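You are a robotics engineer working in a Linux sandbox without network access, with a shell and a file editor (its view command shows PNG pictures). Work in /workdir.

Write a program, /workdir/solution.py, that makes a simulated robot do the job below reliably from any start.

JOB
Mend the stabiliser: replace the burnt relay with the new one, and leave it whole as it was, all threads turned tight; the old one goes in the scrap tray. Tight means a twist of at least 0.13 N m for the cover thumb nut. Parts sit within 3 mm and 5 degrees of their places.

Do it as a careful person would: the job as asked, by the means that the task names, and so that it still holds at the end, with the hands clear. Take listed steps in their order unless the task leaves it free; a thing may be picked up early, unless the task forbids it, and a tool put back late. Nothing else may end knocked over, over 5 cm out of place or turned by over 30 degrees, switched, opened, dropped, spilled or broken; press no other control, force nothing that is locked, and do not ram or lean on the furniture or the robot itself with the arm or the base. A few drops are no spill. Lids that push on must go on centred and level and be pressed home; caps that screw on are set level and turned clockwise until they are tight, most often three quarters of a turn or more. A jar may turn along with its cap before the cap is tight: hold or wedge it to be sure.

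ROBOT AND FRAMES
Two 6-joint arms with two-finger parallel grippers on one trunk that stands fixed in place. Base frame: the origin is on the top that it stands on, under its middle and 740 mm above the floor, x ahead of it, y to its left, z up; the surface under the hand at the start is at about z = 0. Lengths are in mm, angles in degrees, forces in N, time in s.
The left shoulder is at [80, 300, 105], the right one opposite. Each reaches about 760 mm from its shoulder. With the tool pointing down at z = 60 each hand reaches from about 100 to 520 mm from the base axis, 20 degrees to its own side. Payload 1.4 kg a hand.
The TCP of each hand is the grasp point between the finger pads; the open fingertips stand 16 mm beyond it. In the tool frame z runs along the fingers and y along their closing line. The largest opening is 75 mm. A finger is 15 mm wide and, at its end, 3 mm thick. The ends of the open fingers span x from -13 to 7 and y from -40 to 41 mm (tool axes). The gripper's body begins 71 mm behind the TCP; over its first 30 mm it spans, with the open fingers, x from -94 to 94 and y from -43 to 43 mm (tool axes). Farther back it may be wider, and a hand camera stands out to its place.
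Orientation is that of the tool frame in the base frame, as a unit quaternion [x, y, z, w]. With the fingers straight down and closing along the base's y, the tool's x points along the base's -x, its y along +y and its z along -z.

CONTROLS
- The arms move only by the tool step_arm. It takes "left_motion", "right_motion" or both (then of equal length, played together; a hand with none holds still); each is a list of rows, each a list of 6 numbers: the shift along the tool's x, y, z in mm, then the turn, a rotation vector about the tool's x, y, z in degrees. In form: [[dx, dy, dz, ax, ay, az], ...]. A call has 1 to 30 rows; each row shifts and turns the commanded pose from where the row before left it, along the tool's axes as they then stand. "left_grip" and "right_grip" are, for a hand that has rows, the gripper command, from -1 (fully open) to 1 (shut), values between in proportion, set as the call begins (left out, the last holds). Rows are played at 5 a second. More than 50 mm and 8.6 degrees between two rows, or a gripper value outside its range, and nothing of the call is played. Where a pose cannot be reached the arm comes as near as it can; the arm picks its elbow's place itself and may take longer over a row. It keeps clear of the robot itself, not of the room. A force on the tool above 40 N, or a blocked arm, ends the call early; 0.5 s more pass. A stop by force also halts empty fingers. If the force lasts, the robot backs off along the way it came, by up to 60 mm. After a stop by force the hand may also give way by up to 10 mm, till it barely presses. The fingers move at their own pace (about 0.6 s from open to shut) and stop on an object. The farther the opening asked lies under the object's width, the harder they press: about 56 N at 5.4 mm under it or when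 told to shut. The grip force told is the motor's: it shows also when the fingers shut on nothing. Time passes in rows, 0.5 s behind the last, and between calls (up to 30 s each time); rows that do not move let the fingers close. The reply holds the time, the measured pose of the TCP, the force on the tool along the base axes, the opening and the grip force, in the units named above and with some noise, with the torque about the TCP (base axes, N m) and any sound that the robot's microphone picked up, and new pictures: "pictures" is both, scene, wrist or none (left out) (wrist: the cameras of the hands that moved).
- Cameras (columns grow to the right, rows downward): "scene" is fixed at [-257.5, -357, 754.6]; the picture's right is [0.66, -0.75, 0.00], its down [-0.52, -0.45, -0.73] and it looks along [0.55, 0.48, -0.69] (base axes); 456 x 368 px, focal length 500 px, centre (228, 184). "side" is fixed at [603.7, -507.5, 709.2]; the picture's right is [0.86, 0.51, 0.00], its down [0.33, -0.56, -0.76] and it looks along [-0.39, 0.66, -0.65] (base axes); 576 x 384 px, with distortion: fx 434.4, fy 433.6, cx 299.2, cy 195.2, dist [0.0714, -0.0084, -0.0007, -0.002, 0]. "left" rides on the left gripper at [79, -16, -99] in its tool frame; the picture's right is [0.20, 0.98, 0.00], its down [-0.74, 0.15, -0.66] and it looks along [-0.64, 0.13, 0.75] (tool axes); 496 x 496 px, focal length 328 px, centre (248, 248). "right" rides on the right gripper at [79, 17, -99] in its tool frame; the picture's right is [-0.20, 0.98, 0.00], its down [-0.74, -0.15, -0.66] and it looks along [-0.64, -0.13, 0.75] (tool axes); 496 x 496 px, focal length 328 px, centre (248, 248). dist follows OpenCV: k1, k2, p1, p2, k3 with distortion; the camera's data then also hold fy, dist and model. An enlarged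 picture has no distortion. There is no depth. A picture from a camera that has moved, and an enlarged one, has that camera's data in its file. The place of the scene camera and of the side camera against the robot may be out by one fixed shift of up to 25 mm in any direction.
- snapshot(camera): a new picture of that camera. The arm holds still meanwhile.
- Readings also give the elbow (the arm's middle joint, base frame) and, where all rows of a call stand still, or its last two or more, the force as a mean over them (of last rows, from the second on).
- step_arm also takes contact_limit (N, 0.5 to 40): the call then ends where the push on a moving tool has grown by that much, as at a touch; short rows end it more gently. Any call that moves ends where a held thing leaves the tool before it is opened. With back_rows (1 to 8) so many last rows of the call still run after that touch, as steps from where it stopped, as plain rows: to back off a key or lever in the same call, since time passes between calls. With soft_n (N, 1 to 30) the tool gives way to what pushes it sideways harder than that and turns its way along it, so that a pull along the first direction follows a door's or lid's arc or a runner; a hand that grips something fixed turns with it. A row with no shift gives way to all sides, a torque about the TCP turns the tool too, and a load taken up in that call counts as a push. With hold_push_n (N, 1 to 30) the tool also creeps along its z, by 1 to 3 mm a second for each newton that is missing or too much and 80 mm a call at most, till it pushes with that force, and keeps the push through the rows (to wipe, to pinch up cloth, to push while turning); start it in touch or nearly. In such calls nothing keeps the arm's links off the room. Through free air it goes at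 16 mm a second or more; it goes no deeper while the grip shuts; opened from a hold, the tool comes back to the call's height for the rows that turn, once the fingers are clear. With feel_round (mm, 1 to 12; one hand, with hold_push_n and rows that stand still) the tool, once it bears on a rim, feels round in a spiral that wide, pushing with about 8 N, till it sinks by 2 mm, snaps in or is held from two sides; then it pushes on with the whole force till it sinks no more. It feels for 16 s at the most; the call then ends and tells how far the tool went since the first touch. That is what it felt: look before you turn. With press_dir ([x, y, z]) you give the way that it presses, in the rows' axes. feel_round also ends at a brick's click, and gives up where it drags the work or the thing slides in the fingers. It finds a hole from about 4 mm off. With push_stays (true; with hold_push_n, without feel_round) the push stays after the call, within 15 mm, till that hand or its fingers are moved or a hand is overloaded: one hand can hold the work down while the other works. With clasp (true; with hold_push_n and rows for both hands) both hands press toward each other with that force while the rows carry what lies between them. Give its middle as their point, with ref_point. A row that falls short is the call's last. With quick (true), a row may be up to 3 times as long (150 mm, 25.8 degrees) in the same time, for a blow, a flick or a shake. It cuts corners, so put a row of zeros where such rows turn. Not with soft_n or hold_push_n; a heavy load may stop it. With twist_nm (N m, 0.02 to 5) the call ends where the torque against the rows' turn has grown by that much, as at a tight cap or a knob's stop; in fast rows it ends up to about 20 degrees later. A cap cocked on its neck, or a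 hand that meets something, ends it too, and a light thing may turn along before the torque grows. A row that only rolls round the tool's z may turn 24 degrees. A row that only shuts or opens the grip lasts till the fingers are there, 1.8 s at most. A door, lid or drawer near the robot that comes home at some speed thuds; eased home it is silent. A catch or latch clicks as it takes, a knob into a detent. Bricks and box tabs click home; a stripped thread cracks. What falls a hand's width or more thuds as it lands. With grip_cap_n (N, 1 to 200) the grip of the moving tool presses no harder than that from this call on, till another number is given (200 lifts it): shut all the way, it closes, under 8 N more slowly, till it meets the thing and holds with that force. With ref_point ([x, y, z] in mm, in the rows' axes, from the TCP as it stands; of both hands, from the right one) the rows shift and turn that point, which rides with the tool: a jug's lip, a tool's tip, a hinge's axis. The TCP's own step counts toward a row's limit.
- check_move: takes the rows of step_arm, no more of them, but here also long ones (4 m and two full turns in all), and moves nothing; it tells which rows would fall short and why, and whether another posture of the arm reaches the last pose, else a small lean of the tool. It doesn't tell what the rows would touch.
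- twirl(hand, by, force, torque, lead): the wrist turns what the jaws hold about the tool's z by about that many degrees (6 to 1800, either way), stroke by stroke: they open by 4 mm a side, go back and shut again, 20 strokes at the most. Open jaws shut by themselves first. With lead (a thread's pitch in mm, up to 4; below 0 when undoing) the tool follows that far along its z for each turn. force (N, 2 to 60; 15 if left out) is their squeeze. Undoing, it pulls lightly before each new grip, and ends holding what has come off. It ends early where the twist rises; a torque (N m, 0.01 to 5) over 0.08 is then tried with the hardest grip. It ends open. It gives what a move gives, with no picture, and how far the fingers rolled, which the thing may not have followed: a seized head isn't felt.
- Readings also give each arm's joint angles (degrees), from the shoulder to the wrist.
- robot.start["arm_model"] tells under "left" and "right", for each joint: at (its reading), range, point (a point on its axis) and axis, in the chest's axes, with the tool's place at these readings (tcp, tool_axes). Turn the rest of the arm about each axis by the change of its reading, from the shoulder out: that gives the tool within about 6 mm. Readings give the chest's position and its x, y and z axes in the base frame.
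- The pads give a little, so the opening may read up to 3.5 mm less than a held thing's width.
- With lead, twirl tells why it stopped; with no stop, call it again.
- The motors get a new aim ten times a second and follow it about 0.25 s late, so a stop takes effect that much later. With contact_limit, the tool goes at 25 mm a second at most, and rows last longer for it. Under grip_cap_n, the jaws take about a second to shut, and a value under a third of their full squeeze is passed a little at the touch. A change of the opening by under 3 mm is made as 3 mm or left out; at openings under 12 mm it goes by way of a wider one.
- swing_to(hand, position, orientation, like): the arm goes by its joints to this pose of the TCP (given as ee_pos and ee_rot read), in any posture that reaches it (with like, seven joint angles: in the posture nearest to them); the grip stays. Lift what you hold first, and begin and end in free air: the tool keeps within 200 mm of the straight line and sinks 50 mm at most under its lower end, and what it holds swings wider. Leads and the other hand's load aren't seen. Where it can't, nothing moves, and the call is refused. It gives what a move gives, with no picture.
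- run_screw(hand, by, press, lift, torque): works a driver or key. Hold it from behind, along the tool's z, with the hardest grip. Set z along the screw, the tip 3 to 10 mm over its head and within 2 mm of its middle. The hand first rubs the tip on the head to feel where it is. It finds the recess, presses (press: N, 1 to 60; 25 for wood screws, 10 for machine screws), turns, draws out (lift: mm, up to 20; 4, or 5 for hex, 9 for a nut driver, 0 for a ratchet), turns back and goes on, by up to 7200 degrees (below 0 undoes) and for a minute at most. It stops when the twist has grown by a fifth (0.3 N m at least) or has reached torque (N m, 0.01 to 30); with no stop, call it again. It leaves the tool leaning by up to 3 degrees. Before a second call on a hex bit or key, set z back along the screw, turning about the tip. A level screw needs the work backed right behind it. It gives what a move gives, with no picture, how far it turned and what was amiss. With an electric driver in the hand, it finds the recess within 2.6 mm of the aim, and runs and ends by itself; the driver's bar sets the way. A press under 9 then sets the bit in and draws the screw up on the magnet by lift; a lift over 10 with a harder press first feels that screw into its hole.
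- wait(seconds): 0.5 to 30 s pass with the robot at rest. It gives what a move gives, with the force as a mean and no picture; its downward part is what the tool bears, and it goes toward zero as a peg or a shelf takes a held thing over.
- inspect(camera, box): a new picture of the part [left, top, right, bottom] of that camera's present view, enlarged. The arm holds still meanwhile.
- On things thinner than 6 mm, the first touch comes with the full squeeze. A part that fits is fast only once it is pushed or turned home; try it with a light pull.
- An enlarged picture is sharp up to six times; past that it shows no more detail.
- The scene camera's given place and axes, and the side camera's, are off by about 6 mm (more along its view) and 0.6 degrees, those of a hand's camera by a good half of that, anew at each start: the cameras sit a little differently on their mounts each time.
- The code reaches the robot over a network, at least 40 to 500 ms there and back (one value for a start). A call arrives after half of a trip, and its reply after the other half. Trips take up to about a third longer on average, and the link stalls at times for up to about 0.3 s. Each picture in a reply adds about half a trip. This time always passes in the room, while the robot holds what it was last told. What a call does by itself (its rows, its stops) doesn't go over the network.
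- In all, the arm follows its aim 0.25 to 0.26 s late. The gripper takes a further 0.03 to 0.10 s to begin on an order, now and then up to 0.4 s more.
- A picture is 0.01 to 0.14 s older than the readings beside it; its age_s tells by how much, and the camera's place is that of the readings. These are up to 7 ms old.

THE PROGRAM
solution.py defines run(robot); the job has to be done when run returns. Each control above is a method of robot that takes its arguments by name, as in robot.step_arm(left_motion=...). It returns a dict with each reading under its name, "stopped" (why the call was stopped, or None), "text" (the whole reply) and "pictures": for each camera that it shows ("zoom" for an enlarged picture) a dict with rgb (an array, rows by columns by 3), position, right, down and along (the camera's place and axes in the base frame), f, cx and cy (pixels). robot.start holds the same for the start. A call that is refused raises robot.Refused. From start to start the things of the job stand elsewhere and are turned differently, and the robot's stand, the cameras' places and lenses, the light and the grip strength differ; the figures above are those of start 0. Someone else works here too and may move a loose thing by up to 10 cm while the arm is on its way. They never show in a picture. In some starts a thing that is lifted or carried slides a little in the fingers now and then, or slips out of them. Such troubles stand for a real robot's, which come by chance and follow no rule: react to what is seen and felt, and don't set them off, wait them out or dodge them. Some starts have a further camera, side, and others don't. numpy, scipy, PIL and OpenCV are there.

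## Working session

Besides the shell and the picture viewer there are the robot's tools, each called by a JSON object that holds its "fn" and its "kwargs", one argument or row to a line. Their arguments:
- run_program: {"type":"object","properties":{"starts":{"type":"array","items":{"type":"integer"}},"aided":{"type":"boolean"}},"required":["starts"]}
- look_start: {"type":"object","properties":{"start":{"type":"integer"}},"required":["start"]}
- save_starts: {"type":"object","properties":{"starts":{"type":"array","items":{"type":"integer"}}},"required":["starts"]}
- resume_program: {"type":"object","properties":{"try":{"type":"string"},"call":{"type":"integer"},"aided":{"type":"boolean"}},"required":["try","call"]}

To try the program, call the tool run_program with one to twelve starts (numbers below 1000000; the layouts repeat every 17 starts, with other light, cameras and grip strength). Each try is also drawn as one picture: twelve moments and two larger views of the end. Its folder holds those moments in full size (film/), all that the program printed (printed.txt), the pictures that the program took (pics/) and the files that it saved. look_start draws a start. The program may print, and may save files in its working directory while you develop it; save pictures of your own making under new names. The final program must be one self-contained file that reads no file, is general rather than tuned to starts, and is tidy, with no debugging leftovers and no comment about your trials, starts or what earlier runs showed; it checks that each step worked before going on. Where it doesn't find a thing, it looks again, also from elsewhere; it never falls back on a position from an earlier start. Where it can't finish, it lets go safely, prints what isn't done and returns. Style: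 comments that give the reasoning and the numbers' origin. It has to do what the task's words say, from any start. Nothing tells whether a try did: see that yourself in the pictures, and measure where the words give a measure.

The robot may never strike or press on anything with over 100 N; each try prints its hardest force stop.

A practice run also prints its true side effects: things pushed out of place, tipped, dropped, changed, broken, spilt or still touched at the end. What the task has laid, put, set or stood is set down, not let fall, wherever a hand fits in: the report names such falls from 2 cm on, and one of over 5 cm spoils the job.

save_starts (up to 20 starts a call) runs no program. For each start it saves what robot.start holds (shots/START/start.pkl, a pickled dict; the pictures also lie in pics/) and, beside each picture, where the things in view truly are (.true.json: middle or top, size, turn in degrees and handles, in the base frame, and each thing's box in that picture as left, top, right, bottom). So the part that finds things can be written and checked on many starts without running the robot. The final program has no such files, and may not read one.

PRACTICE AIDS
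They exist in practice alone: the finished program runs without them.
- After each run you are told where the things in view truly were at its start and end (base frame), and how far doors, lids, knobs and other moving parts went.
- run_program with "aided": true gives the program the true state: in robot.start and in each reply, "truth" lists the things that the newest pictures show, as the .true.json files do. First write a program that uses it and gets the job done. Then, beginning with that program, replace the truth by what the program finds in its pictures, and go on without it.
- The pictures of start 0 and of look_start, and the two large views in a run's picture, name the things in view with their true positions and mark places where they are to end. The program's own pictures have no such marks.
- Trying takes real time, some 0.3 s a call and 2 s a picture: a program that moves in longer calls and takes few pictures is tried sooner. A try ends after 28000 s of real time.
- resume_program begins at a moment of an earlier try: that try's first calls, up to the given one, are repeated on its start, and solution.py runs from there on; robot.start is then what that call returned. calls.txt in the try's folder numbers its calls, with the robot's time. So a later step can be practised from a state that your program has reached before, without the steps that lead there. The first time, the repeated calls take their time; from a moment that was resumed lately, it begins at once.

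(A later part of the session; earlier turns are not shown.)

{"fn": "run_program", "kwargs": {
  "starts": [141,142,143,144,145,146,147,148,149,150,151,152],
  "aided": true
}}

```text
start 141: the program ran to its end; ended at 987 s after 697 calls; force stops 0; side effects: none; picture: runs/062_start141/film.png
truly, at the start (base frame, mm): stabiliser cover middle [253.0, 10.0, 99.0], turned -90.0 degrees; new relay middle [327.0, 178.0, 18.0], turned 161.0 degrees; cover thumb nut middle [289.0, -62.0, 129.0], turned -90.0 degrees; cover thumb nut middle [217.0, 82.0, 129.0], turned -90.0 degrees; scrap top [238.0, -220.0, 4.0], turned -90.0 degrees; scrap tray middle [238.0, -220.0, 13.0], turned -90.0 degrees; relay holder middle [223.0, 210.0, 10.0], turned -90.0 degrees; leaflet middle [558.0, 61.0, 133.0], turned -77.0 degrees; voltage stabiliser middle [253.0, 10.0, 67.0], turned -90.0 degrees
truly, at the end (base frame, mm): stabiliser cover middle [252.0, 10.0, 99.0], turned -90.0 degrees; new relay middle [241.0, -36.0, 81.0], turned -90.0 degrees; cover thumb nut middle [289.0, -62.0, 128.0], turned -91.0 degrees; cover thumb nut middle [217.0, 82.0, 128.0], turned -2.0 degrees; burnt relay middle [246.0, -226.0, 22.0], turned -30.0 degrees; scrap top [239.0, -220.0, 4.0], turned -90.0 degrees; scrap tray middle [239.0, -220.0, 13.0], turned -90.0 degrees; relay holder middle [222.0, 210.0, 10.0], turned -90.0 degrees; voltage stabiliser middle [253.0, 10.0, 67.0], turned -90.0 degrees
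987.1 == END call 697 t 987.1 real 1012

start 142: the program ran to its end; ended at 1125 s after 734 calls; force stops 0; side effects: none; picture: runs/062_start142/film.png
truly, at the start (base frame, mm): stabiliser cover middle [253.0, -90.0, 99.0], turned -90.0 degrees; new relay middle [44.0, 100.0, 18.0], turned -78.0 degrees; cover thumb nut middle [289.0, -162.0, 129.0], turned -90.0 degrees; cover thumb nut middle [217.0, -18.0, 129.0], turned -90.0 degrees; scrap top [238.0, -320.0, 4.0], turned -90.0 degrees; scrap tray middle [238.0, -320.0, 13.0], turned -90.0 degrees; voltage stabiliser middle [253.0, -90.0, 67.0], turned -90.0 degrees; relay holder middle [223.0, 110.0, 10.0], turned -90.0 degrees; leaflet middle [533.0, 7.0, 133.0], turned -85.0 degrees
truly, at the end (base frame, mm): stabiliser cover middle [253.0, -90.0, 99.0], turned -90.0 degrees; new relay middle [241.0, -136.0, 81.0], turned -90.0 degrees; cover thumb nut middle [289.0, -162.0, 128.0], turned -47.0 degrees; cover thumb nut middle [217.0, -18.0, 128.0], turned -59.0 degrees; burnt relay middle [243.0, -313.0, 22.0], turned -118.0 degrees; scrap top [238.0, -320.0, 4.0], turned -90.0 degrees; scrap tray middle [238.0, -320.0, 13.0], turned -90.0 degrees; relay holder middle [224.0, 110.0, 10.0], turned -90.0 degrees; voltage stabiliser middle [253.0, -90.0, 67.0], turned -90.0 degrees
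0 no side
1124.9 == END call 734 t 1124.9 real 1113

start 143: the program ran to its end; ended at 1252 s after 887 calls; force stops 1, the hardest at 41 N; side effects: none; picture: runs/062_start143/film.png
truly, at the start (base frame, mm): stabiliser cover middle [253.0, -90.0, 99.0], turned -90.0 degrees; new relay middle [229.0, 220.0, 18.0], turned 128.0 degrees; cover thumb nut middle [289.0, -162.0, 129.0], turned -90.0 degrees; cover thumb nut middle [217.0, -18.0, 129.0], turned -90.0 degrees; scrap top [238.0, -320.0, 4.0], turned -90.0 degrees; leaflet middle [522.0, -188.0, 133.0], turned -74.0 degrees; scrap tray middle [238.0, -320.0, 13.0], turned -90.0 degrees; voltage stabiliser middle [253.0, -90.0, 67.0], turned -90.0 degrees; relay holder middle [223.0, 110.0, 10.0], turned -90.0 degrees
truly, at the end (base frame, mm): stabiliser cover middle [253.0, -90.0, 99.0], turned -90.0 degrees; new relay middle [241.0, -136.0, 81.0], turned -90.0 degrees; cover thumb nut middle [289.0, -162.0, 128.0], turned -55.0 degrees; cover thumb nut middle [217.0, -18.0, 129.0], turned -59.0 degrees; burnt relay middle [240.0, -315.0, 22.0], turned 163.0 degrees; scrap top [240.0, -319.0, 4.0], turned -90.0 degrees; scrap tray middle [240.0, -319.0, 13.0], turned -90.0 degrees; voltage stabiliser middle [253.0, -90.0, 67.0], turned -90.0 degrees; relay holder middle [219.0, 106.0, 10.0], turned -90.0 degrees; leaflet middle [522.0, -188.0, 133.0], turned -74.0 degrees
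494.9 Trouble: the burnt relay slipped out of the fingers. @pull/w/bear/trace/play/play
643.6 DROP new relay plug/fetch/leave/set_down/move [302.5 308.   46.8]
645.2 Trouble: the new relay slipped out of the fingers. @plug/fetch/leave/w/set_down/move/follow/trace/play/play
786.8 Trouble: the chassis doesn't show in its place. @plug/insert/confirm
1252.0 == END call 887 t 1252.0 real 1354

start 144: the program ran to its end; ended at 1110 s after 801 calls; force stops 0; side effects: none; picture: runs/062_start144/film.png
truly, at the start (base frame, mm): stabiliser cover middle [203.0, 10.0, 99.0], turned -90.0 degrees; new relay middle [329.0, -51.0, 18.0], turned -89.0 degrees; cover thumb nut middle [239.0, -62.0, 129.0], turned -90.0 degrees; cover thumb nut middle [167.0, 82.0, 129.0], turned -90.0 degrees; scrap top [188.0, -220.0, 4.0], turned -90.0 degrees; scrap tray middle [188.0, -220.0, 13.0], turned -90.0 degrees; relay holder middle [173.0, 210.0, 10.0], turned -90.0 degrees; leaflet middle [531.0, 65.0, 133.0], turned -94.0 degrees; voltage stabiliser middle [203.0, 10.0, 67.0], turned -90.0 degrees
truly, at the end (base frame, mm): stabiliser cover middle [202.0, 11.0, 99.0], turned -90.0 degrees; cover thumb nut middle [239.0, -62.0, 128.0], turned 84.0 degrees; cover thumb nut middle [167.0, 82.0, 129.0], turned -66.0 degrees; burnt relay middle [193.0, -223.0, 22.0], turned 43.0 degrees; scrap top [188.0, -220.0, 4.0], turned -90.0 degrees; scrap tray middle [188.0, -220.0, 13.0], turned -90.0 degrees; relay holder middle [172.0, 210.0, 10.0], turned -90.0 degrees; voltage stabiliser middle [203.0, 10.0, 67.0], turned -90.0 degrees; leaflet middle [531.0, 65.0, 133.0], turned -94.0 degrees
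766.6 Trouble: the first nut doesn't show in its place. @<lambda>/screw_on/fetch/pick/confirm
941.1 Trouble: the second nut slipped out of the fingers. @<lambda>/screw_on/insert/carry_over/go/follow/trace/play/play
1109.7 == END call 801 t 1109.7 real 1154

start 145: the program ran to its end; ended at 1327 s after 746 calls; force stops 0; side effects: none; picture: runs/062_start145/film.png
truly, at the start (base frame, mm): stabiliser cover middle [253.0, 10.0, 99.0], turned -90.0 degrees; new relay middle [303.0, 280.0, 18.0], turned 1.0 degrees; cover thumb nut middle [289.0, -62.0, 129.0], turned -90.0 degrees; cover thumb nut middle [217.0, 82.0, 129.0], turned -90.0 degrees; scrap top [238.0, -220.0, 4.0], turned -90.0 degrees; scrap tray middle [238.0, -220.0, 13.0], turned -90.0 degrees; relay holder middle [223.0, 210.0, 10.0], turned -90.0 degrees; voltage stabiliser middle [253.0, 10.0, 67.0], turned -90.0 degrees; leaflet middle [601.0, -28.0, 133.0], turned -97.0 degrees
truly, at the end (base frame, mm): stabiliser cover middle [252.0, 10.0, 99.0], turned -90.0 degrees; new relay middle [241.0, -36.0, 81.0], turned -90.0 degrees; cover thumb nut middle [289.0, -62.0, 128.0], turned 72.0 degrees; cover thumb nut middle [217.0, 82.0, 128.0], turned -50.0 degrees; scrap top [238.0, -220.0, 4.0], turned -90.0 degrees; scrap tray middle [238.0, -220.0, 13.0], turned -90.0 degrees; relay holder middle [224.0, 213.0, 10.0], turned -90.0 degrees; voltage stabiliser middle [253.0, 10.0, 67.0], turned -90.0 degrees
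0 no side
1326.5 == END call 746 t 1326.5 real 1303

start 146: the program ran to its end; ended at 1051 s after 720 calls; force stops 0; side effects: none; picture: runs/062_start146/film.png
truly, at the start (base frame, mm): stabiliser cover middle [203.0, 60.0, 99.0], turned -90.0 degrees; new relay middle [263.0, 338.0, 18.0], turned 153.0 degrees; cover thumb nut middle [239.0, -12.0, 129.0], turned -90.0 degrees; cover thumb nut middle [167.0, 132.0, 129.0], turned -90.0 degrees; scrap top [188.0, -170.0, 4.0], turned -90.0 degrees; relay holder middle [173.0, 260.0, 10.0], turned -90.0 degrees; leaflet middle [515.0, 53.0, 133.0], turned -93.0 degrees; scrap tray middle [188.0, -170.0, 13.0], turned -90.0 degrees; voltage stabiliser middle [203.0, 60.0, 67.0], turned -90.0 degrees
truly, at the end (base frame, mm): stabiliser cover middle [202.0, 60.0, 99.0], turned -90.0 degrees; new relay middle [191.0, 14.0, 81.0], turned -90.0 degrees; cover thumb nut middle [239.0, -12.0, 128.0], turned -81.0 degrees; cover thumb nut middle [167.0, 132.0, 129.0], turned -43.0 degrees; burnt relay middle [201.0, -173.0, 22.0], turned 75.0 degrees; scrap top [188.0, -170.0, 4.0], turned -90.0 degrees; relay holder middle [172.0, 259.0, 10.0], turned -90.0 degrees; scrap tray middle [188.0, -170.0, 13.0], turned -90.0 degrees; voltage stabiliser middle [203.0, 60.0, 67.0], turned -90.0 degrees; leaflet middle [515.0, 53.0, 133.0], turned -93.0 degrees
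0 no side
544.4 Trouble: the new relay doesn't show in its place. @plug/fetch/pick/confirm
1050.5 == END call 720 t 1050.5 real 1076

start 147: the program ran to its end; ended at 1021 s after 689 calls; force stops 0; side effects: none; picture: runs/062_start147/film.png
truly, at the start (base frame, mm): stabiliser cover middle [253.0, -90.0, 99.0], turned -90.0 degrees; new relay middle [109.0, 83.0, 18.0], turned 164.0 degrees; cover thumb nut middle [289.0, -162.0, 129.0], turned -90.0 degrees; cover thumb nut middle [217.0, -18.0, 129.0], turned -90.0 degrees; scrap top [238.0, -320.0, 4.0], turned -90.0 degrees; scrap tray middle [238.0, -320.0, 13.0], turned -90.0 degrees; voltage stabiliser middle [253.0, -90.0, 67.0], turned -90.0 degrees; relay holder middle [223.0, 110.0, 10.0], turned -90.0 degrees; leaflet middle [580.0, -45.0, 133.0], turned -87.0 degrees
truly, at the end (base frame, mm): stabiliser cover middle [253.0, -90.0, 99.0], turned -90.0 degrees; new relay middle [241.0, -136.0, 81.0], turned -90.0 degrees; cover thumb nut middle [289.0, -162.0, 128.0], turned 117.0 degrees; cover thumb nut middle [217.0, -18.0, 128.0], turned 105.0 degrees; burnt relay middle [239.0, -317.0, 22.0], turned -120.0 degrees; scrap top [238.0, -320.0, 4.0], turned -90.0 degrees; scrap tray middle [238.0, -320.0, 13.0], turned -90.0 degrees; relay holder middle [224.0, 109.0, 10.0], turned -90.0 degrees; voltage stabiliser middle [253.0, -90.0, 67.0], turned -90.0 degrees
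1020.7 == END call 689 t 1020.7 real 1053

start 148: the program ran to its end; ended at 1235 s after 805 calls; force stops 0; side effects: none; picture: runs/062_start148/film.png
truly, at the start (base frame, mm): stabiliser cover middle [253.0, 10.0, 99.0], turned -90.0 degrees; new relay middle [104.0, 117.0, 18.0], turned 0.0 degrees; cover thumb nut middle [289.0, -62.0, 129.0], turned -90.0 degrees; cover thumb nut middle [217.0, 82.0, 129.0], turned -90.0 degrees; scrap top [238.0, -220.0, 4.0], turned -90.0 degrees; scrap tray middle [238.0, -220.0, 13.0], turned -90.0 degrees; relay holder middle [223.0, 210.0, 10.0], turned -90.0 degrees; leaflet middle [572.0, 52.0, 133.0], turned -71.0 degrees; voltage stabiliser middle [253.0, 10.0, 67.0], turned -90.0 degrees
truly, at the end (base frame, mm): stabiliser cover middle [253.0, 10.0, 99.0], turned -90.0 degrees; new relay middle [241.0, -36.0, 81.0], turned -90.0 degrees; cover thumb nut middle [289.0, -62.0, 128.0], turned -91.0 degrees; cover thumb nut middle [217.0, 82.0, 128.0], turned 125.0 degrees; burnt relay middle [237.0, -221.0, 22.0], turned 135.0 degrees; scrap top [238.0, -220.0, 4.0], turned -90.0 degrees; scrap tray middle [238.0, -220.0, 13.0], turned -90.0 degrees; relay holder middle [225.0, 211.0, 10.0], turned -90.0 degrees; voltage stabiliser middle [253.0, 10.0, 67.0], turned -90.0 degrees
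535.5 Trouble: the burnt relay slipped out of the fingers. @scrap/carry_over/go/follow/trace/play/play
587.7 DROP burnt relay scrap/set_down/move [ 239.1 -208.8   35.3]
601.5 Trouble: something is in the way of the burnt relay. @scrap/w/set_down
671.7 Trouble: the new relay doesn't show in its place. @plug/fetch/pick/confirm
1235.2 == END call 805 t 1235.2 real 1292

start 149: the program ran to its end; ended at 1387 s after 785 calls; force stops 0; side effects: none; picture: runs/062_start149/film.png
truly, at the start (base frame, mm): stabiliser cover middle [203.0, 60.0, 99.0], turned -90.0 degrees; new relay middle [284.0, 257.0, 18.0], turned -14.0 degrees; cover thumb nut middle [239.0, -12.0, 129.0], turned -90.0 degrees; cover thumb nut middle [167.0, 132.0, 129.0], turned -90.0 degrees; scrap top [188.0, -170.0, 4.0], turned -90.0 degrees; relay holder middle [173.0, 260.0, 10.0], turned -90.0 degrees; leaflet middle [451.0, 164.0, 133.0], turned -91.0 degrees; voltage stabiliser middle [203.0, 60.0, 67.0], turned -90.0 degrees; scrap tray middle [188.0, -170.0, 13.0], turned -90.0 degrees
truly, at the end (base frame, mm): stabiliser cover middle [202.0, 60.0, 99.0], turned -90.0 degrees; new relay middle [192.0, 14.0, 81.0], turned -90.0 degrees; cover thumb nut middle [239.0, -12.0, 128.0], turned 125.0 degrees; cover thumb nut middle [167.0, 132.0, 128.0], turned -50.0 degrees; burnt relay middle [194.0, -171.0, 22.0], turned 76.0 degrees; scrap top [188.0, -170.0, 4.0], turned -90.0 degrees; relay holder middle [170.0, 257.0, 10.0], turned -90.0 degrees; scrap tray middle [188.0, -170.0, 13.0], turned -90.0 degrees; leaflet middle [451.0, 164.0, 133.0], turned -91.0 degrees; voltage stabiliser middle [203.0, 60.0, 67.0], turned -90.0 degrees
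919.8 Trouble: the cover doesn't show in its place. @put_cover_on/fetch/pick/confirm
1386.5 == END call 785 t 1386.5 real 1386

start 150: the program ran to its end; ended at 1515 s after 1321 calls; force stops 0; side effects: none; picture: runs/062_start150/film.png
truly, at the start (base frame, mm): stabiliser cover middle [253.0, 10.0, 99.0], turned -90.0 degrees; new relay middle [321.0, 210.0, 18.0], turned 156.0 degrees; cover thumb nut middle [289.0, -62.0, 129.0], turned -90.0 degrees; cover thumb nut middle [217.0, 82.0, 129.0], turned -90.0 degrees; scrap top [238.0, -220.0, 4.0], turned -90.0 degrees; scrap tray middle [238.0, -220.0, 13.0], turned -90.0 degrees; relay holder middle [223.0, 210.0, 10.0], turned -90.0 degrees; leaflet middle [474.0, -10.0, 133.0], turned -90.0 degrees; voltage stabiliser middle [253.0, 10.0, 67.0], turned -90.0 degrees
truly, at the end (base frame, mm): stabiliser cover middle [252.0, 11.0, 99.0], turned -90.0 degrees; cover thumb nut middle [289.0, -62.0, 128.0], turned 84.0 degrees; cover thumb nut middle [217.0, 82.0, 128.0], turned -55.0 degrees; scrap top [238.0, -220.0, 4.0], turned -90.0 degrees; scrap tray middle [238.0, -220.0, 13.0], turned -90.0 degrees; relay holder middle [221.0, 211.0, 10.0], turned -89.0 degrees; voltage stabiliser middle [253.0, 10.0, 67.0], turned -90.0 degrees; leaflet middle [474.0, -10.0, 133.0], turned -90.0 degrees
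527.0 Trouble: the new relay doesn't show in its place. @plug/fetch/pick/confirm
569.5 DROP new relay plug/fetch/leave/stand_up/insert/move [222.1 210.8  79. ]
1003.5 Trouble: the new relay doesn't go in. @plug/insert
1514.9 == END call 1321 t 1514.9 real 1682

start 151: the program ran to its end; ended at 1009 s after 694 calls; force stops 0; side effects: none; picture: runs/062_start151/film.png
truly, at the start (base frame, mm): stabiliser cover middle [253.0, 10.0, 99.0], turned -90.0 degrees; new relay middle [131.0, 231.0, 18.0], turned -5.0 degrees; cover thumb nut middle [289.0, -62.0, 129.0], turned -90.0 degrees; cover thumb nut middle [217.0, 82.0, 129.0], turned -90.0 degrees; scrap top [238.0, -220.0, 4.0], turned -90.0 degrees; scrap tray middle [238.0, -220.0, 13.0], turned -90.0 degrees; leaflet middle [499.0, -105.0, 133.0], turned -85.0 degrees; relay holder middle [223.0, 210.0, 10.0], turned -90.0 degrees; voltage stabiliser middle [253.0, 10.0, 67.0], turned -90.0 degrees
truly, at the end (base frame, mm): stabiliser cover middle [254.0, 10.0, 99.0], turned -90.0 degrees; cover thumb nut middle [289.0, -62.0, 128.0], turned -69.0 degrees; cover thumb nut middle [217.0, 82.0, 129.0], turned -4.0 degrees; burnt relay middle [240.0, -215.0, 22.0], turned -91.0 degrees; scrap top [238.0, -220.0, 4.0], turned -90.0 degrees; scrap tray middle [238.0, -220.0, 13.0], turned -90.0 degrees; relay holder middle [225.0, 208.0, 10.0], turned -90.0 degrees; leaflet middle [499.0, -105.0, 133.0], turned -85.0 degrees; voltage stabiliser middle [253.0, 10.0, 67.0], turned -90.0 degrees
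0 no side
840.7 Trouble: the second nut doesn't show in its place. @<lambda>/screw_on/fetch/pick/confirm
1009.4 == END call 694 t 1009.4 real 1023

start 152: the program ran to its end; ended at 1167 s after 744 calls; force stops 0; side effects: none; picture: runs/062_start152/film.png
truly, at the start (base frame, mm): stabiliser cover middle [253.0, -90.0, 99.0], turned -90.0 degrees; new relay middle [94.0, 168.0, 18.0], turned 178.0 degrees; cover thumb nut middle [289.0, -162.0, 129.0], turned -90.0 degrees; cover thumb nut middle [217.0, -18.0, 129.0], turned -90.0 degrees; scrap top [238.0, -320.0, 4.0], turned -90.0 degrees; leaflet middle [470.0, -42.0, 133.0], turned -89.0 degrees; voltage stabiliser middle [253.0, -90.0, 67.0], turned -90.0 degrees; scrap tray middle [238.0, -320.0, 13.0], turned -90.0 degrees; relay holder middle [107.0, 120.0, 10.0], turned -87.0 degrees
truly, at the end (base frame, mm): stabiliser cover middle [252.0, -90.0, 99.0], turned -90.0 degrees; new relay middle [241.0, -136.0, 81.0], turned -90.0 degrees; cover thumb nut middle [289.0, -162.0, 128.0], turned 123.0 degrees; cover thumb nut middle [217.0, -18.0, 128.0], turned -69.0 degrees; burnt relay middle [248.0, -328.0, 22.0], turned -49.0 degrees; scrap top [238.0, -320.0, 4.0], turned -90.0 degrees; scrap tray middle [238.0, -320.0, 13.0], turned -90.0 degrees; voltage stabiliser middle [253.0, -90.0, 67.0], turned -90.0 degrees; relay holder middle [105.0, 116.0, 10.0], turned -87.0 degrees; leaflet middle [470.0, -42.0, 133.0], turned -89.0 degrees
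1166.5 == END call 744 t 1166.5 real 1199
```

```bash
cd /workdir && sed -n '/== 8/,/== 9/p' runs/062_start150/log.txt | grep -v "^   \[.*\(pick\|stand_up\)" | grep -v "check_hold" | cut -c1-150 | head -90
```

```text
== 8 plug the new relay in call 350 t 512.6 real 528
   [186] plug/examine/study new relay 0.78 150 [-0.3  0.6  0.1  0.3 -0.1  0. ]
   [202] identify left new relay [313.2 214.4   0. ] 0.78 150 [313.  214.2  17.5] 90
   [203] plug/examine/study/confirm new relay 0.8 150 [-0.1  0.7  0.   0.2  0.1 -0. ]
  move new relay left b50 [-0.  -3.8 32.2] [222.8 210.3  24. ]
Trouble: the new relay doesn't show in its place. @plug/fetch/pick/confirm
   [220] identify scene new relay [316. 312.   0.] 0.86 106 [310.4 306.6  17.5] 90
   [221] recover/find_again/find/study new relay 0.9 150 [-0.6  0.6  0.1  0.2  0.3  0.1]
   [237] identify left new relay [310.4 306.6   0. ] 0.9 150 [310.1 306.   17.5] 90
   [238] recover/find_again/find/study/confirm new relay 0.88 150 [-0.7  0.4  0.   0.2  0.3  0.1]
  found new relay 538.6 [310.1 306.   17.5] 153 truth ([318.0, 302.0, 18.0], 154.0, 90)
   [239] plug/examine/study new relay 0.9 150 [-0.1  0.7 -0.1  0.2  0.1  0.1]
   [255] identify left new relay [310.1 306.    0. ] 0.89 151 [310.1 305.9  17.5] 90
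   [256] plug/examine/study/confirm new relay 0.91 150 [-0.1  0.6 -0.1  0.2  0.1  0.1]
  move new relay left b50 [-0.  -3.8 32.2] [222.8 210.3  24. ]
   lower plug/fetch/pick (1.5, 6) [-0.   0.1  0.1] [ 0.2 -0.6  0.3] [0.5 0.7 2.5]
DROP new relay plug/fetch/leave/stand_up/insert/move [222.1 210.8  79. ]
   lower ug/fetch/leave/stand_up/insert (6.5, 4, 14) [ 0.5 -0.7 -0.2] [-0.5 -0.7 12.4] [ 1.5 -0.1  3.3]
   lower ug/fetch/leave/stand_up/insert (6.5, 4, 14) [-0.1 -0.4  0.1] [0.5 0.2 6.4] [-0.5  0.3  0. ]
   lower plug/fetch/leave/stand_up (-3, 4, 3) [ 0.4 -0.7 -0.1] [-1.  -0.3  1.6] [2.4 0.8 0.4]
   [268] plug/fetch/leave/examine/read_key/study/confirm new relay 0.87 135 [ 0.6 -0.6  1.2  0.1 -0.1  0.1]
   key 0.70   key 0.25   key 0.29   key 0.28 -> new relay 136 ([227.0, 207.0, 40.0], 46.0, 0)
  move new relay right b20 [-1.7  0.  33.7] None
   lower plug/fetch/pick (1.5, 6) [ 0.3 -0.2 -0.2] [-0.3 -1.3 -0.4] [-2.8 -5.8 -2.2]
   [273] plug/insert/confirm chassis 0.92 212 [ 2.1 -0.6  0.   0.2 -0.2 -0.1]
   [276] plug/insert/confirm chassis 0.87 191 [-0.5  1.1  0.4  0.2 -0.2  0.1]
   lower plug/insert (6.5, 12, 14) [ 0.7 -1.6  0.2] [ 0.9 -1.3 11.3] [-0.3 -3.1  0.1]
   [279] plug/insert/confirm chassis 0.89 193 [-0.6  0.5  1.   0.2 -0.2  0.2]
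   lower plug/insert (6.5, 12, 14) [ 1.5 -1.6  0.6] [ 0.4 -3.4 10.6] [-0.3 -1.7  1.4]
   [282] plug/insert/confirm chassis 0.91 191 [ 0.6 -0.8  0.6  0.2 -0.2 -0.1]
   lower plug/insert (6.5, 12, 14) [ 1.9 -2.4 -0.2] [-4.7 -5.  11.3] [-0.7 -3.2 -0.1]
   [285] plug/insert/confirm chassis 0.88 197 [-0.5  0.9  0.8  0.2 -0.2  0.1]
   lower plug/insert (6.5, 12, 14) [ 1.5 -2.   0.1] [-1.  -0.5  8.8] [ 0.5 -2.1  0.4]
   [288] plug/insert/confirm chassis 0.88 192 [-0.3 -0.1  0.6  0.1 -0.1  0. ]
   lower plug/insert (6.5, 12, 14) [ 0.6 -2.7  0.4] [-1.9 -1.4  9.3] [-0.6 -4.5 -0.8]
   [291] plug/insert/confirm chassis 0.9 196 [ 0.4 -0.2  0.6  0.2 -0.2 -0. ]
   lower plug/insert (6.5, 12, 14) [ 1.1 -1.3  0.2] [ 0.5 -2.3 11.4] [ 0.3 -2.6  0.1]
   [294] plug/insert/confirm chassis 0.89 195 [-0.3  0.2  0.5  0.1 -0.2  0. ]
   lower plug/insert (6.5, 12, 14) [ 1.7 -1.5 -0.4] [-2.  -2.  10.6] [-1.6 -2.8 -0.4]
   [297] plug/insert/confirm chassis 0.89 194 [ 1.7 -0.9  0.6  0.2 -0.2 -0.3]
   lower plug/insert (6.5, 12, 14) [ 1.1 -2.6  0.4] [-2.5 -3.9 11.6] [-1.4 -3.  -0.9]
   [300] plug/insert/confirm chassis 0.9 186 [-1.5  1.4  0.6  0.2 -0.2  0.3]
   lower plug/insert (6.5, 12, 14) [ 2.2 -2.3 -0.2] [-4.5 -4.8 11.7] [-0.7 -4.2 -0.5]
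   [303] plug/insert/confirm chassis 0.9 199 [-0.1  0.   0.6  0.2 -0.1 -0.1]
   lower plug/insert (6.5, 12, 14) [ 0.2 -1.3  0.6] [ 1.4 -1.3  9.3] [-4.4 -5.7  4.9]
   [306] plug/insert/confirm chassis 0.88 193 [ 0.2  0.1  0.8  0.2 -0.2  0. ]
   lower plug/insert (6.5, 12, 14) [ 3.2 -2.7 -0.1] [-5.8 -7.4 11.3] [ 0.1 -2.4 -1.1]
   [309] plug/insert/confirm chassis 0.89 196 [ 0.3  0.1  0.7  0.2 -0.2  0. ]
   lower plug/insert (6.5, 12, 14) [ 2.5 -2.   0.2] [-2.3 -2.5  8.4] [ 0.1 -2.1 -0.4]
   [312] plug/insert/confirm chassis 0.9 196 [-0.1 -0.2  0.7  0.2 -0.2 -0. ]
   lower plug/insert (6.5, 12, 14) [ 1.1 -1.5  0. ] [-2.1 -3.6 11.3] [ 0.1 -3.  -0.7]
   [315] plug/insert/confirm chassis 0.88 190 [ 0.   0.4  0.6  0.2 -0.2  0. ]
   lower plug/insert (6.5, 12, 14) [ 1.9 -1.4  0.4] [-1.2 -7.6 11.6] [-0.8 -3.1 -0.2]
   [318] plug/insert/confirm chassis 0.86 206 [ 0.   0.1  0.8  0.2 -0.2  0. ]
   lower plug/insert (6.5, 12, 14) [ 0.2 -1.4  0.5] [ 1.7 -0.4  9.3] [-2.1 -5.4  2. ]
   [321] plug/insert/confirm chassis 0.88 192 [-0.3 -0.1  0.4  0.2 -0.2  0. ]
   lower plug/insert (6.5, 12, 14) [ 2.  -1.7  0.2] [-0.7 -4.5 11.9] [-0.8 -1.5  0.4]
   [324] plug/insert/confirm chassis 0.89 199 [ 1.5 -0.5  0.7  0.2 -0.2 -0.2]
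   lower plug/insert (6.5, 12, 14) [ 1.3 -2.   0.3] [-1.6 -1.9  9.3] [ 0.5 -2.6 -1. ]
   [327] plug/insert/confirm chassis 0.89 194 [ 0.3 -0.2  0.4  0.2 -0.1 -0.1]
   lower plug/insert (6.5, 12, 14) [ 1.5 -2.   0.5] [-0.8 -5.9 12.2] [-1.1 -4.6 -0.3]
   [330] plug/insert/confirm chassis 0.87 190 [-0.9  1.2  0.8  0.2 -0.2  0.3]
   lower plug/insert (6.5, 12, 14) [ 1.5 -1.9  0.1] [-4.1 -3.1 10.6] [-0.1 -4.9 -1.2]
   [333] plug/insert/confirm chassis 0.86 204 [ 0.  -0.   0.8  0.2 -0.2 -0. ]
   lower plug/insert (6.5, 12, 14) [ 0.1 -1.9  0.7] [2.1 0.7 9.8] [-2.  -2.3  0.6]
Trouble: the new relay doesn't go in. @plug/insert
   lower ut_aside/leave/stand_up/insert (6.5, 4, 14) [-1.1 -0.1 -0.1] [-1.   2.1 12.6] [-2.3 -2.7 -0.9]
   lower ut_aside/leave/stand_up/insert (6.5, 4, 14) [-0.4  0.1 -0. ] [-1.  -0.  17.2] [-3.4 -5.2 -2.7]
   lower ut_aside/leave/stand_up/insert (6.5, 4, 14) [-0.1  0.   0. ] [0.5 0.4 4.9] [ 2.3  3.8 -1.4]
   lower hands/put_aside/leave/stand_up (-3, 4, 3) [-0.4  0.1  0. ] [0.2 0.4 4.2] [-3.2 -3.3 -0.8]
   [346] s/put_aside/leave/examine/read_key/study/confirm new relay 0.99 122 [ 1.9 -1.3  0.2 -0.  -0.1  0. ]
   key 0.84   key 0.27   key 0.37   key 0.29 -> new relay 136 ([223.0, 210.0, 40.0], 46.0, 0)
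   [347] plug/examine/read_key/study/confirm new relay 0.94 129 [ 2.7  1.5  0.2  0.1 -0.   0.2]
   key 0.83   key 0.28   key 0.32   key 0.29 -> new relay 136 ([223.0, 210.0, 40.0], 46.0, 0)
  move new relay left b20 [ 0.   1.7 33.7] None
   lower plug/fetch/pick (1.5, 6) [0.2 0.  0. ] [ 0.6 -0.2  0.6] [-0.5 -1.2  1.4]
   [352] plug/insert/confirm chassis 0.8 201 [-0.2 -1.3  0.3 -0.  -0.  -0.3]
   [355] plug/insert/confirm chassis 0.83 166 [ 1.2  0.8  1.  -0.  -0.   0.3]
   lower plug/insert (6.5, 12, 14) [0.4 0.1 0.1] [-0.1 -0.2  6.5] [-1.3  1.7  1.9]
   bear plug/_lean l [240.6 -31.5 107.3] [-1.7  2.3  3.5] [-0.6 -0.4 -0.4] 34.2 [0.5]
   bear plug/_lean l [239.3 -30.  104.7] [ 2.3 -3.6  8.2] [-0.5  0.   0.3] 34.2 [1.6]
   bear plug/_lean l [240.2 -30.  103.2] [-1.3  1.6  9. ] [-0.5  0.2  0.2] 34.2 [1.5]
   bear plug/_lean l [239.  -30.2 102.1] [-1.4  0.  15. ] [-0.6 -0.2 -0.1] 34.2 [0.8]
   bear plug/_lean l [238.1 -29.5 100.4] [ 0.8 -1.8 16.9] [0.1 0.  0.3] 34.2 [1.]
   bear plug/_lean l [237.  -29.   96.9] [ 1.  -0.8 19.4] [0.3 0.3 0.2] 34.2 [0.8]
   ! 1131.0  snap plug/bear
   bear plug/_lean l [237.9 -28.5  92.7] [ 0.6 -3.1 23.1] [ 1.2 -1.   1. ] 34.2 [0.9]
   bear plug/ease/_lean l [239.2 -31.   97.6] [ 0.6 -2.7 14.3] [ 1.8 -0.1  0. ] 34.2 [1.1]
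   bear plug/ease/_lean l [240.5 -32.8  99.8] [ 1.5 -2.2  5. ] [ 2.2  0.3 -0.4] 34.2 [0.7]
   [356] plug/confirm new relay 0.77 132 [-1.5 -0.6 -0.1 -0.3 -0.1  0. ]
```

```bash
cd /workdir && sed -n '/== 6/,/== 9/p' runs/062_start143/log.txt | grep -v "^   \[.*\(pick\|stand_up\)" | cut -c1-170 | head -110
```

```text
== 6 pull the burnt relay call 283 t 426.4 real 415
  pull right b0 [-0. -0. 34.]
   lower pull/pick (1.5, 6) [ 0.  -0.1  0.1] [-0.4 -0.   1. ] [0.1 0.2 2.2]
   lower pull/hold_down (-15, 3, 5) [ 0.4  0.5 -0. ] [ 0.7 -0.2 -4.9] [0.1 0.6 1.9]
   bear n/keep_bearing/_lean l [189.5 -84.4  54.7] [0.8 1.7 9.7] [-0.7 -0.5 -0.5] 0.0 [1.3]
   bear n/keep_bearing/_lean l [189.3 -83.9  53.5] [-0.2  0.  16.4] [-0.7 -0.3 -0.5] 0.0 [1.6]
  press [-48.7   4.3  45.2] 59.0 17 16.4 0
   bear pull/_lean r [ 241.  -136.2   99.8] [ 0.8  1.7 -3.5] [ 0.  -0.3 -0.2] 34.3 [16.]
   bear pull/_lean r [ 241.4 -135.7  100.2] [-0.2 -0.9 -9.3] [ 0.4 -0.2  0.2] 34.3 [16.2]
   bear pull/_lean r [ 241.7 -136.7  100.9] [ -0.2  -0.1 -17. ] [ 0.4 -0.8 -0.1] 34.3 [16.2]
   bear pull/_lean r [ 241.4 -136.4  101.2] [  1.1   1.1 -17.1] [ 0.4 -0.2  0. ] 34.3 [16.3]
   bear pull/_lean r [ 241.8 -136.4  101.4] [ -0.2  -1.4 -21.2] [ 0.6 -1.2  0.3] 34.3 [17.3]
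   bear pull/_lean r [ 241.9 -136.9  101.7] [  0.1   1.6 -22. ] [ 0.6 -0.2 -0.1] 34.3 [15.7]
   bear pull/_lean r [ 242.1 -136.4  101.9] [  1.1   1.4 -23.3] [0.7 0.  0.3] 34.3 [16.4]
   bear pull/_lean r [ 242.6 -135.7  103.6] [  0.4   0.9 -22.1] [1.3 0.3 0.5] 34.3 [16.1]
   ! 494.9 stopped in row 3 (right hand): the held thing left the tool; the commanded pose is now the measured one  pull/bear
Trouble: the burnt relay slipped out of the fingers. @pull/w/bear/trace/play/play
   [212] identify scene chassis [212. -88.   0.] 0.84 319 [250.5 -88.2  23. ] 0
   [213] recover/find_again/find/study/confirm chassis 0.84 251 [-0.6 -1.8  0.1 -0.3  0.4  0.1]
  found chassis 523.3 [250.  -89.8  23. ] 0 truth ([253.0, -90.0, 67.0], -90.0, 0)
   [214] recover/find_again burnt relay 0.68 87 [ 1.1 -0.2  3.2 -0.6  1.8  0.3]
  pull right b20 [-1.7  0.  33.7]
   lower pull/pick (1.5, 6) [0.1 0.2 0. ] [ 0.3 -0.2  0.7] [-0.4  0.7  1.4]
   lower pull/hold_down (-15, 3, 5) [ 0.8 -0.4  0.3] [-1.3 -1.6 -6.1] [-1.4 -0.1  0.3]
   bear n/keep_bearing/_lean l [261.3 -50.  113.5] [ 3.2 -2.2  8.6] [-0.9  1.   0.1] 0.0 [2.3]
   bear n/keep_bearing/_lean l [262.4 -49.1 112.2] [ 0.6  0.  16.6] [-2.2  0.9 -0.1] 0.0 [1.9]
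  press [  7.8  28.8 102. ] 50.0 17 16.6 1
   bear pull/_lean r [ 241.9 -134.3  102.8] [ 0.2  0.3 -4. ] [0.2 0.2 0.1] 34.3 [15.4]
   bear pull/_lean r [ 243.1 -134.9  104. ] [ 0.3  0.8 -9.4] [-0.3  0.  -0.6] 34.3 [14.7]
   bear l/keep_bearing/_lean l [262.4 -49.1 111.9] [-0.8  0.3 17.5] [-1.8  0.6 -0.1] 0.0 [-9.3]
   bear pull/_lean r [ 243.6 -134.4  104.9] [ -0.3  -0.2 -16.2] [ 0.6 -0.7  0.1] 34.3 [16.8]
   bear pull/_lean r [ 244.5 -134.7  105. ] [  0.    1.3 -18. ] [ 0.  -0.4 -0.3] 34.3 [18.1]
   bear pull/_lean r [ 244.7 -134.5  105.4] [  0.3   1.3 -18.2] [ 0.1 -0.2 -0.3] 34.3 [17.7]
   bear pull/_lean r [ 244.5 -134.2  105.7] [  0.3   0.7 -20.2] [ 0.   0.  -0.6] 34.3 [18.5]
   bear pull/_lean r [ 244.9 -133.9  106.2] [ -0.2  -0.4 -22.2] [0.  0.  0.2] 34.3 [17.7]
   ! 571.2  pop pull/bear
   bear pull/_lean r [285.5 -91.8 174.6] [ 0.1 -0.7 -1.4] [-0.9  0.5  0.2] 34.3 [17.4]
   bear pull/ease/_lean l [263.2 -49.2 114.3] [ 0.2 -1.5  7. ] [-1.   0.4  0.3] 0.0 [-2.4]
   bear pull/ease/_lean l [262.7 -50.2 116.4] [ 0.5 -0.5 -1.2] [-0.2  1.1 -0.2] 0.0 [-2.1]
== 7 put it in the scrap tray call 384 t 586.6 real 617
   [217] scrap/carry_over/check_hold burnt relay 0.76 63 [-0.2 -0.4  0.2 -0.4 -0.8  0.4]
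   [218] scrap/carry_over/check_hold burnt relay 0.87 68 [-2.2 -0.5  0.8 -0.6  4.2  0.3]
   [219] scrap/confirm tray 1.0 76 [ 1.4 -0.7  0.6  0.   0.  -0.3]
   [220] scrap/set_down/carry_over/check_hold burnt relay 0.77 63 [-0.  -0.   0.1 -0.1 -0.3  0.2]
   [221] scrap/set_down/carry_over/check_hold burnt relay 0.87 68 [-2.  -0.   0.6 -0.2  4.9  0.1]
   lower scrap/set_down (-5, 4, 3) [-1.1  0.4  0.4] [ 1.2  2.1 -5.1] [ 1.  -2.3  1.4]
  set down [ 242.2 -304.    21.6] 60
   [222] scrap/check_tray/confirm tray 1.0 94 [ 2.4  0.2  0.6  0.3 -0.   0.4]
== 8 plug the new relay in call 406 t 609.6 real 641
   [223] plug/examine/study new relay 0.9 149 [ 0.  -0.2 -0.1  0.1 -0.  -0.2]
   [239] identify left new relay [223.  228.1   0. ] 0.88 149 [223.1 228.   17.5] 90
   [240] plug/examine/study/confirm new relay 0.91 149 [ 0.1 -0.3 -0.1  0.  -0.  -0.2]
  move new relay left b100 [-0.  -4.9 28.1] [305.2 285.6  17.5]
   lower plug/fetch/pick (1.5, 6) [-0.2 -0.1  0.1] [0.1 0.2 1.1] [-0.4  0.3  1. ]
   [243] plug/fetch/leave/set_down/carry_over/check_hold new relay 0.83 96 [ 0.1  0.1  0.4 -0.1 -0.2 -0.1]
   [244] plug/fetch/leave/set_down/carry_over/check_hold new relay 0.83 96 [ 0.1  0.1  0.4 -0.1 -0.2 -0.1]
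DROP new relay plug/fetch/leave/set_down/move [302.5 308.   46.8]
Trouble: the new relay slipped out of the fingers. @plug/fetch/leave/w/set_down/move/follow/trace/play/play
   bear r/retreat/ease/_lean l [296.9 319.7  53.1] [-2.  -0.4  0. ] [0.  0.6 0.4] 0.0 [-0.9]
   [421] identify scene new relay [300. 320.   0.] 0.94 36 [293.5 308.6  17.5] 90
   [422] recover/find_again/find/study new relay 0.88 119 [ 2.5 -0.1 -1.1 -0.1  0.2 -0.6]
   [438] identify left new relay [293.5 308.6   0. ] 0.84 118 [296.1 307.1  17.5] 90
   [439] recover/find_again/find/study/confirm new relay 0.91 119 [ 2.7  0.1 -1.2 -0.1  0.  -0.3]
  found new relay 663.9 [296.  307.1  17.5] 83 truth ([294.0, 298.0, 18.0], 83.0, 90)
   [440] plug/examine/study new relay 0.81 140 [-0.2  0.5  0.9 -0.1 -0.  -0.1]
   [456] identify left new relay [296.  307.1   0. ] 0.75 140 [296.  308.   17.5] 90
   [457] plug/examine/study/confirm new relay 0.79 140 [-0.1  0.7  0.9 -0.1 -0.  -0. ]
  move new relay left b60 [-0.  -4.3 31.5] [222.1 110.5  24. ]
   lower plug/fetch/pick (1.5, 6) [0.2 0.1 0.2] [0.1 0.  1. ] [-0.3 -0.1  1.1]
   lower ug/fetch/leave/stand_up/insert (6.5, 4, 14) [1.  0.6 0.3] [ 1.3 -2.1 13.4] [ 1.3 -0.7  1.2]
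   lower ug/fetch/leave/stand_up/insert (6.5, 4, 14) [ 0.2 -0.   0.1] [ 0.3 -0.5  6.2] [0.1 0.8 1. ]
   lower plug/fetch/leave/stand_up (-3, 4, 3) [1.3 0.3 0.3] [-0.  -3.   1.2] [-2.5  0.2  1.6]
   [469] plug/fetch/leave/examine/read_key/study/confirm new relay 0.9 132 [-0.4  0.9  0.6  0.   0.3  0.1]
   key 0.70   key 0.18   key 0.31   key 0.38 -> new relay 165 ([220.0, 108.0, 40.0], 75.0, 0)
  move new relay right b20 [-1.7  0.  33.7] None
   lower plug/fetch/pick (1.5, 6) [ 0.1 -0.3 -0.1] [-1.2 -0.2  0.5] [3.4 7.5 1.6]
   [472] plug/insert/carry_over/check_hold new relay 0.37 92 [ 0.2 -0.2  0.1 -0.1 -0.1  0.3]
   [473] plug/insert/carry_over/check_hold new relay 0.43 75 [  3.   -0.1   6.9   0.  -10.9   0.1]
   [474] plug/insert/carry_over/check_hold new relay 0.42 92 [-7.4 -0.2 -7.8  0.  -7.7  0.3]
   [475] plug/insert/confirm chassis 0.78 150 [ 1.7  0.4  1.2  0.  -0.1 -0. ]
   [476] plug/insert/check_hold new relay 0.37 94 [ 0.4 -0.1 -0.4 -0.  -0.6  0.2]
   [477] plug/insert/check_hold new relay 0.47 87 [10.7 -0.1 -1.5 -0.  -9.2  0.2]
   [478] plug/insert/check_hold new relay 0.3 98 [ 28.3  -0.2 -22.3  -0.1 -12.    0.2]
   [479] plug/insert/confirm chassis 0.6 130 [-3.9  0.5 -3.7  0.4  0.5 -0.4]
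   ! 775.6 stopped in row 1 (right hand): the force on the tool passed its limit at 41 N (the readings are from after the stop); th  plug/insert/lower
   lower plug/insert (6.5, 12, 14) [ 0.5 -4.  -0.4] [-5.5  3.9 45.8] [ 0.1 -2.7 -3.7]
   [480] plug/insert/check_hold new relay 0.38 94 [-0.2 -0.2 -0.4 -0.2  0.1  0.2]
   [481] plug/insert/check_hold new relay 0.41 88 [-0.6 -0.2 -3.5 -0.3 -3.6  0.4]
   [482] plug/insert/check_hold new relay 0.5 91 [ 11.1  -0.2 -15.1  -0.3 -11.6   0.4]
   [483] plug/insert/confirm chassis 0.58 134 [ 1.2 -1.8 -2.4  0.4  0.4 -0.4]
Trouble: the chassis doesn't show in its place. @plug/insert/confirm
   bear r/retreat/ease/_lean r [ 231.2 -136.4  132.5] [-2.2 -2.4 23.9] [-1.9  4.1 -0.1] 33.9 [-0.6]
   bear r/retreat/ease/_lean r [ 231.4 -136.6  135.7] [-2.9 -2.4 13. ] [-0.5  2.6  0.2] 33.9 [-0.2]
   bear r/retreat/ease/_lean r [ 232.  -136.6  136.6] [-2.2 -1.   0.4] [-0.1  0.8 -0.8] 33.9 [-0.8]
   [500] identify scene chassis [ 220. -116.    0.] 0.97 319 [250.9 -88.3  23. ] 0
   [501] recover/find_again/find/study/confirm chassis 0.86 256 [ 0.  -1.3 -0.4  0.1  0.  -0.2]
  found chassis 808.3 [250.9 -89.6  23. ] 0 truth ([253.0, -90.0, 67.0], -90.0, 0)
   lower ut_aside/leave/stand_up/insert (6.5, 4, 14) [-0.  -0.  -0.1] [0.1 0.  5.6] [3.2 8.9 2.1]
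   lower hands/put_aside/leave/stand_up (-3, 4, 3) [-0.5  0.1  0.1] [0.7 0.4 5.9] [-3.  -5.6 -3.1]
   [509] s/put_aside/leave/examine/read_key/study/confirm new relay 0.92 132 [ 1.5 -1.3 -1.  -0.1  0.2 -2.7]
   key 0.83   key 0.28   key 0.34   key 0.30 -> new relay 57 ([221.0, 109.0, 40.0], -33.0, 0)
   [510] plug/examine/read_key/study/confirm new relay 0.95 135 [-0.5  0.7 -2.   0.   0.4  0.2]
   key 0.76   key 0.24   key 0.35   key 0.27 -> new relay 57 ([221.0, 109.0, 40.0], -33.0, 0)
  move new relay right b20 [-0.  -1.7 33.7] None
   lower plug/fetch/pick (1.5, 6) [ 0.  -0.1  0. ] [-0.3 -0.2 -1.5] [1.7 0.5 1.3]
   [513] plug/insert/carry_over/check_hold new relay 0.4 101 [ 0.2  0.3 -0.6  0.3 -0.3  0. ]
   [514] plug/insert/carry_over/check_hold new relay 0.77 97 [ 0.1  3.1 -2.7  4.1 -0.  -0.1]
   [515] plug/insert/confirm chassis 0.81 192 [ 2.  -0.7  0.4 -0.2 -0.3 -0.2]
   [516] plug/insert/check_hold new relay 0.86 97 [-0.  -0.   0.   0.  -0.   0.1]
   [517] plug/insert/check_hold new relay 0.86 97 [-0.  -0.   0.   0.  -0.   0.1]
```

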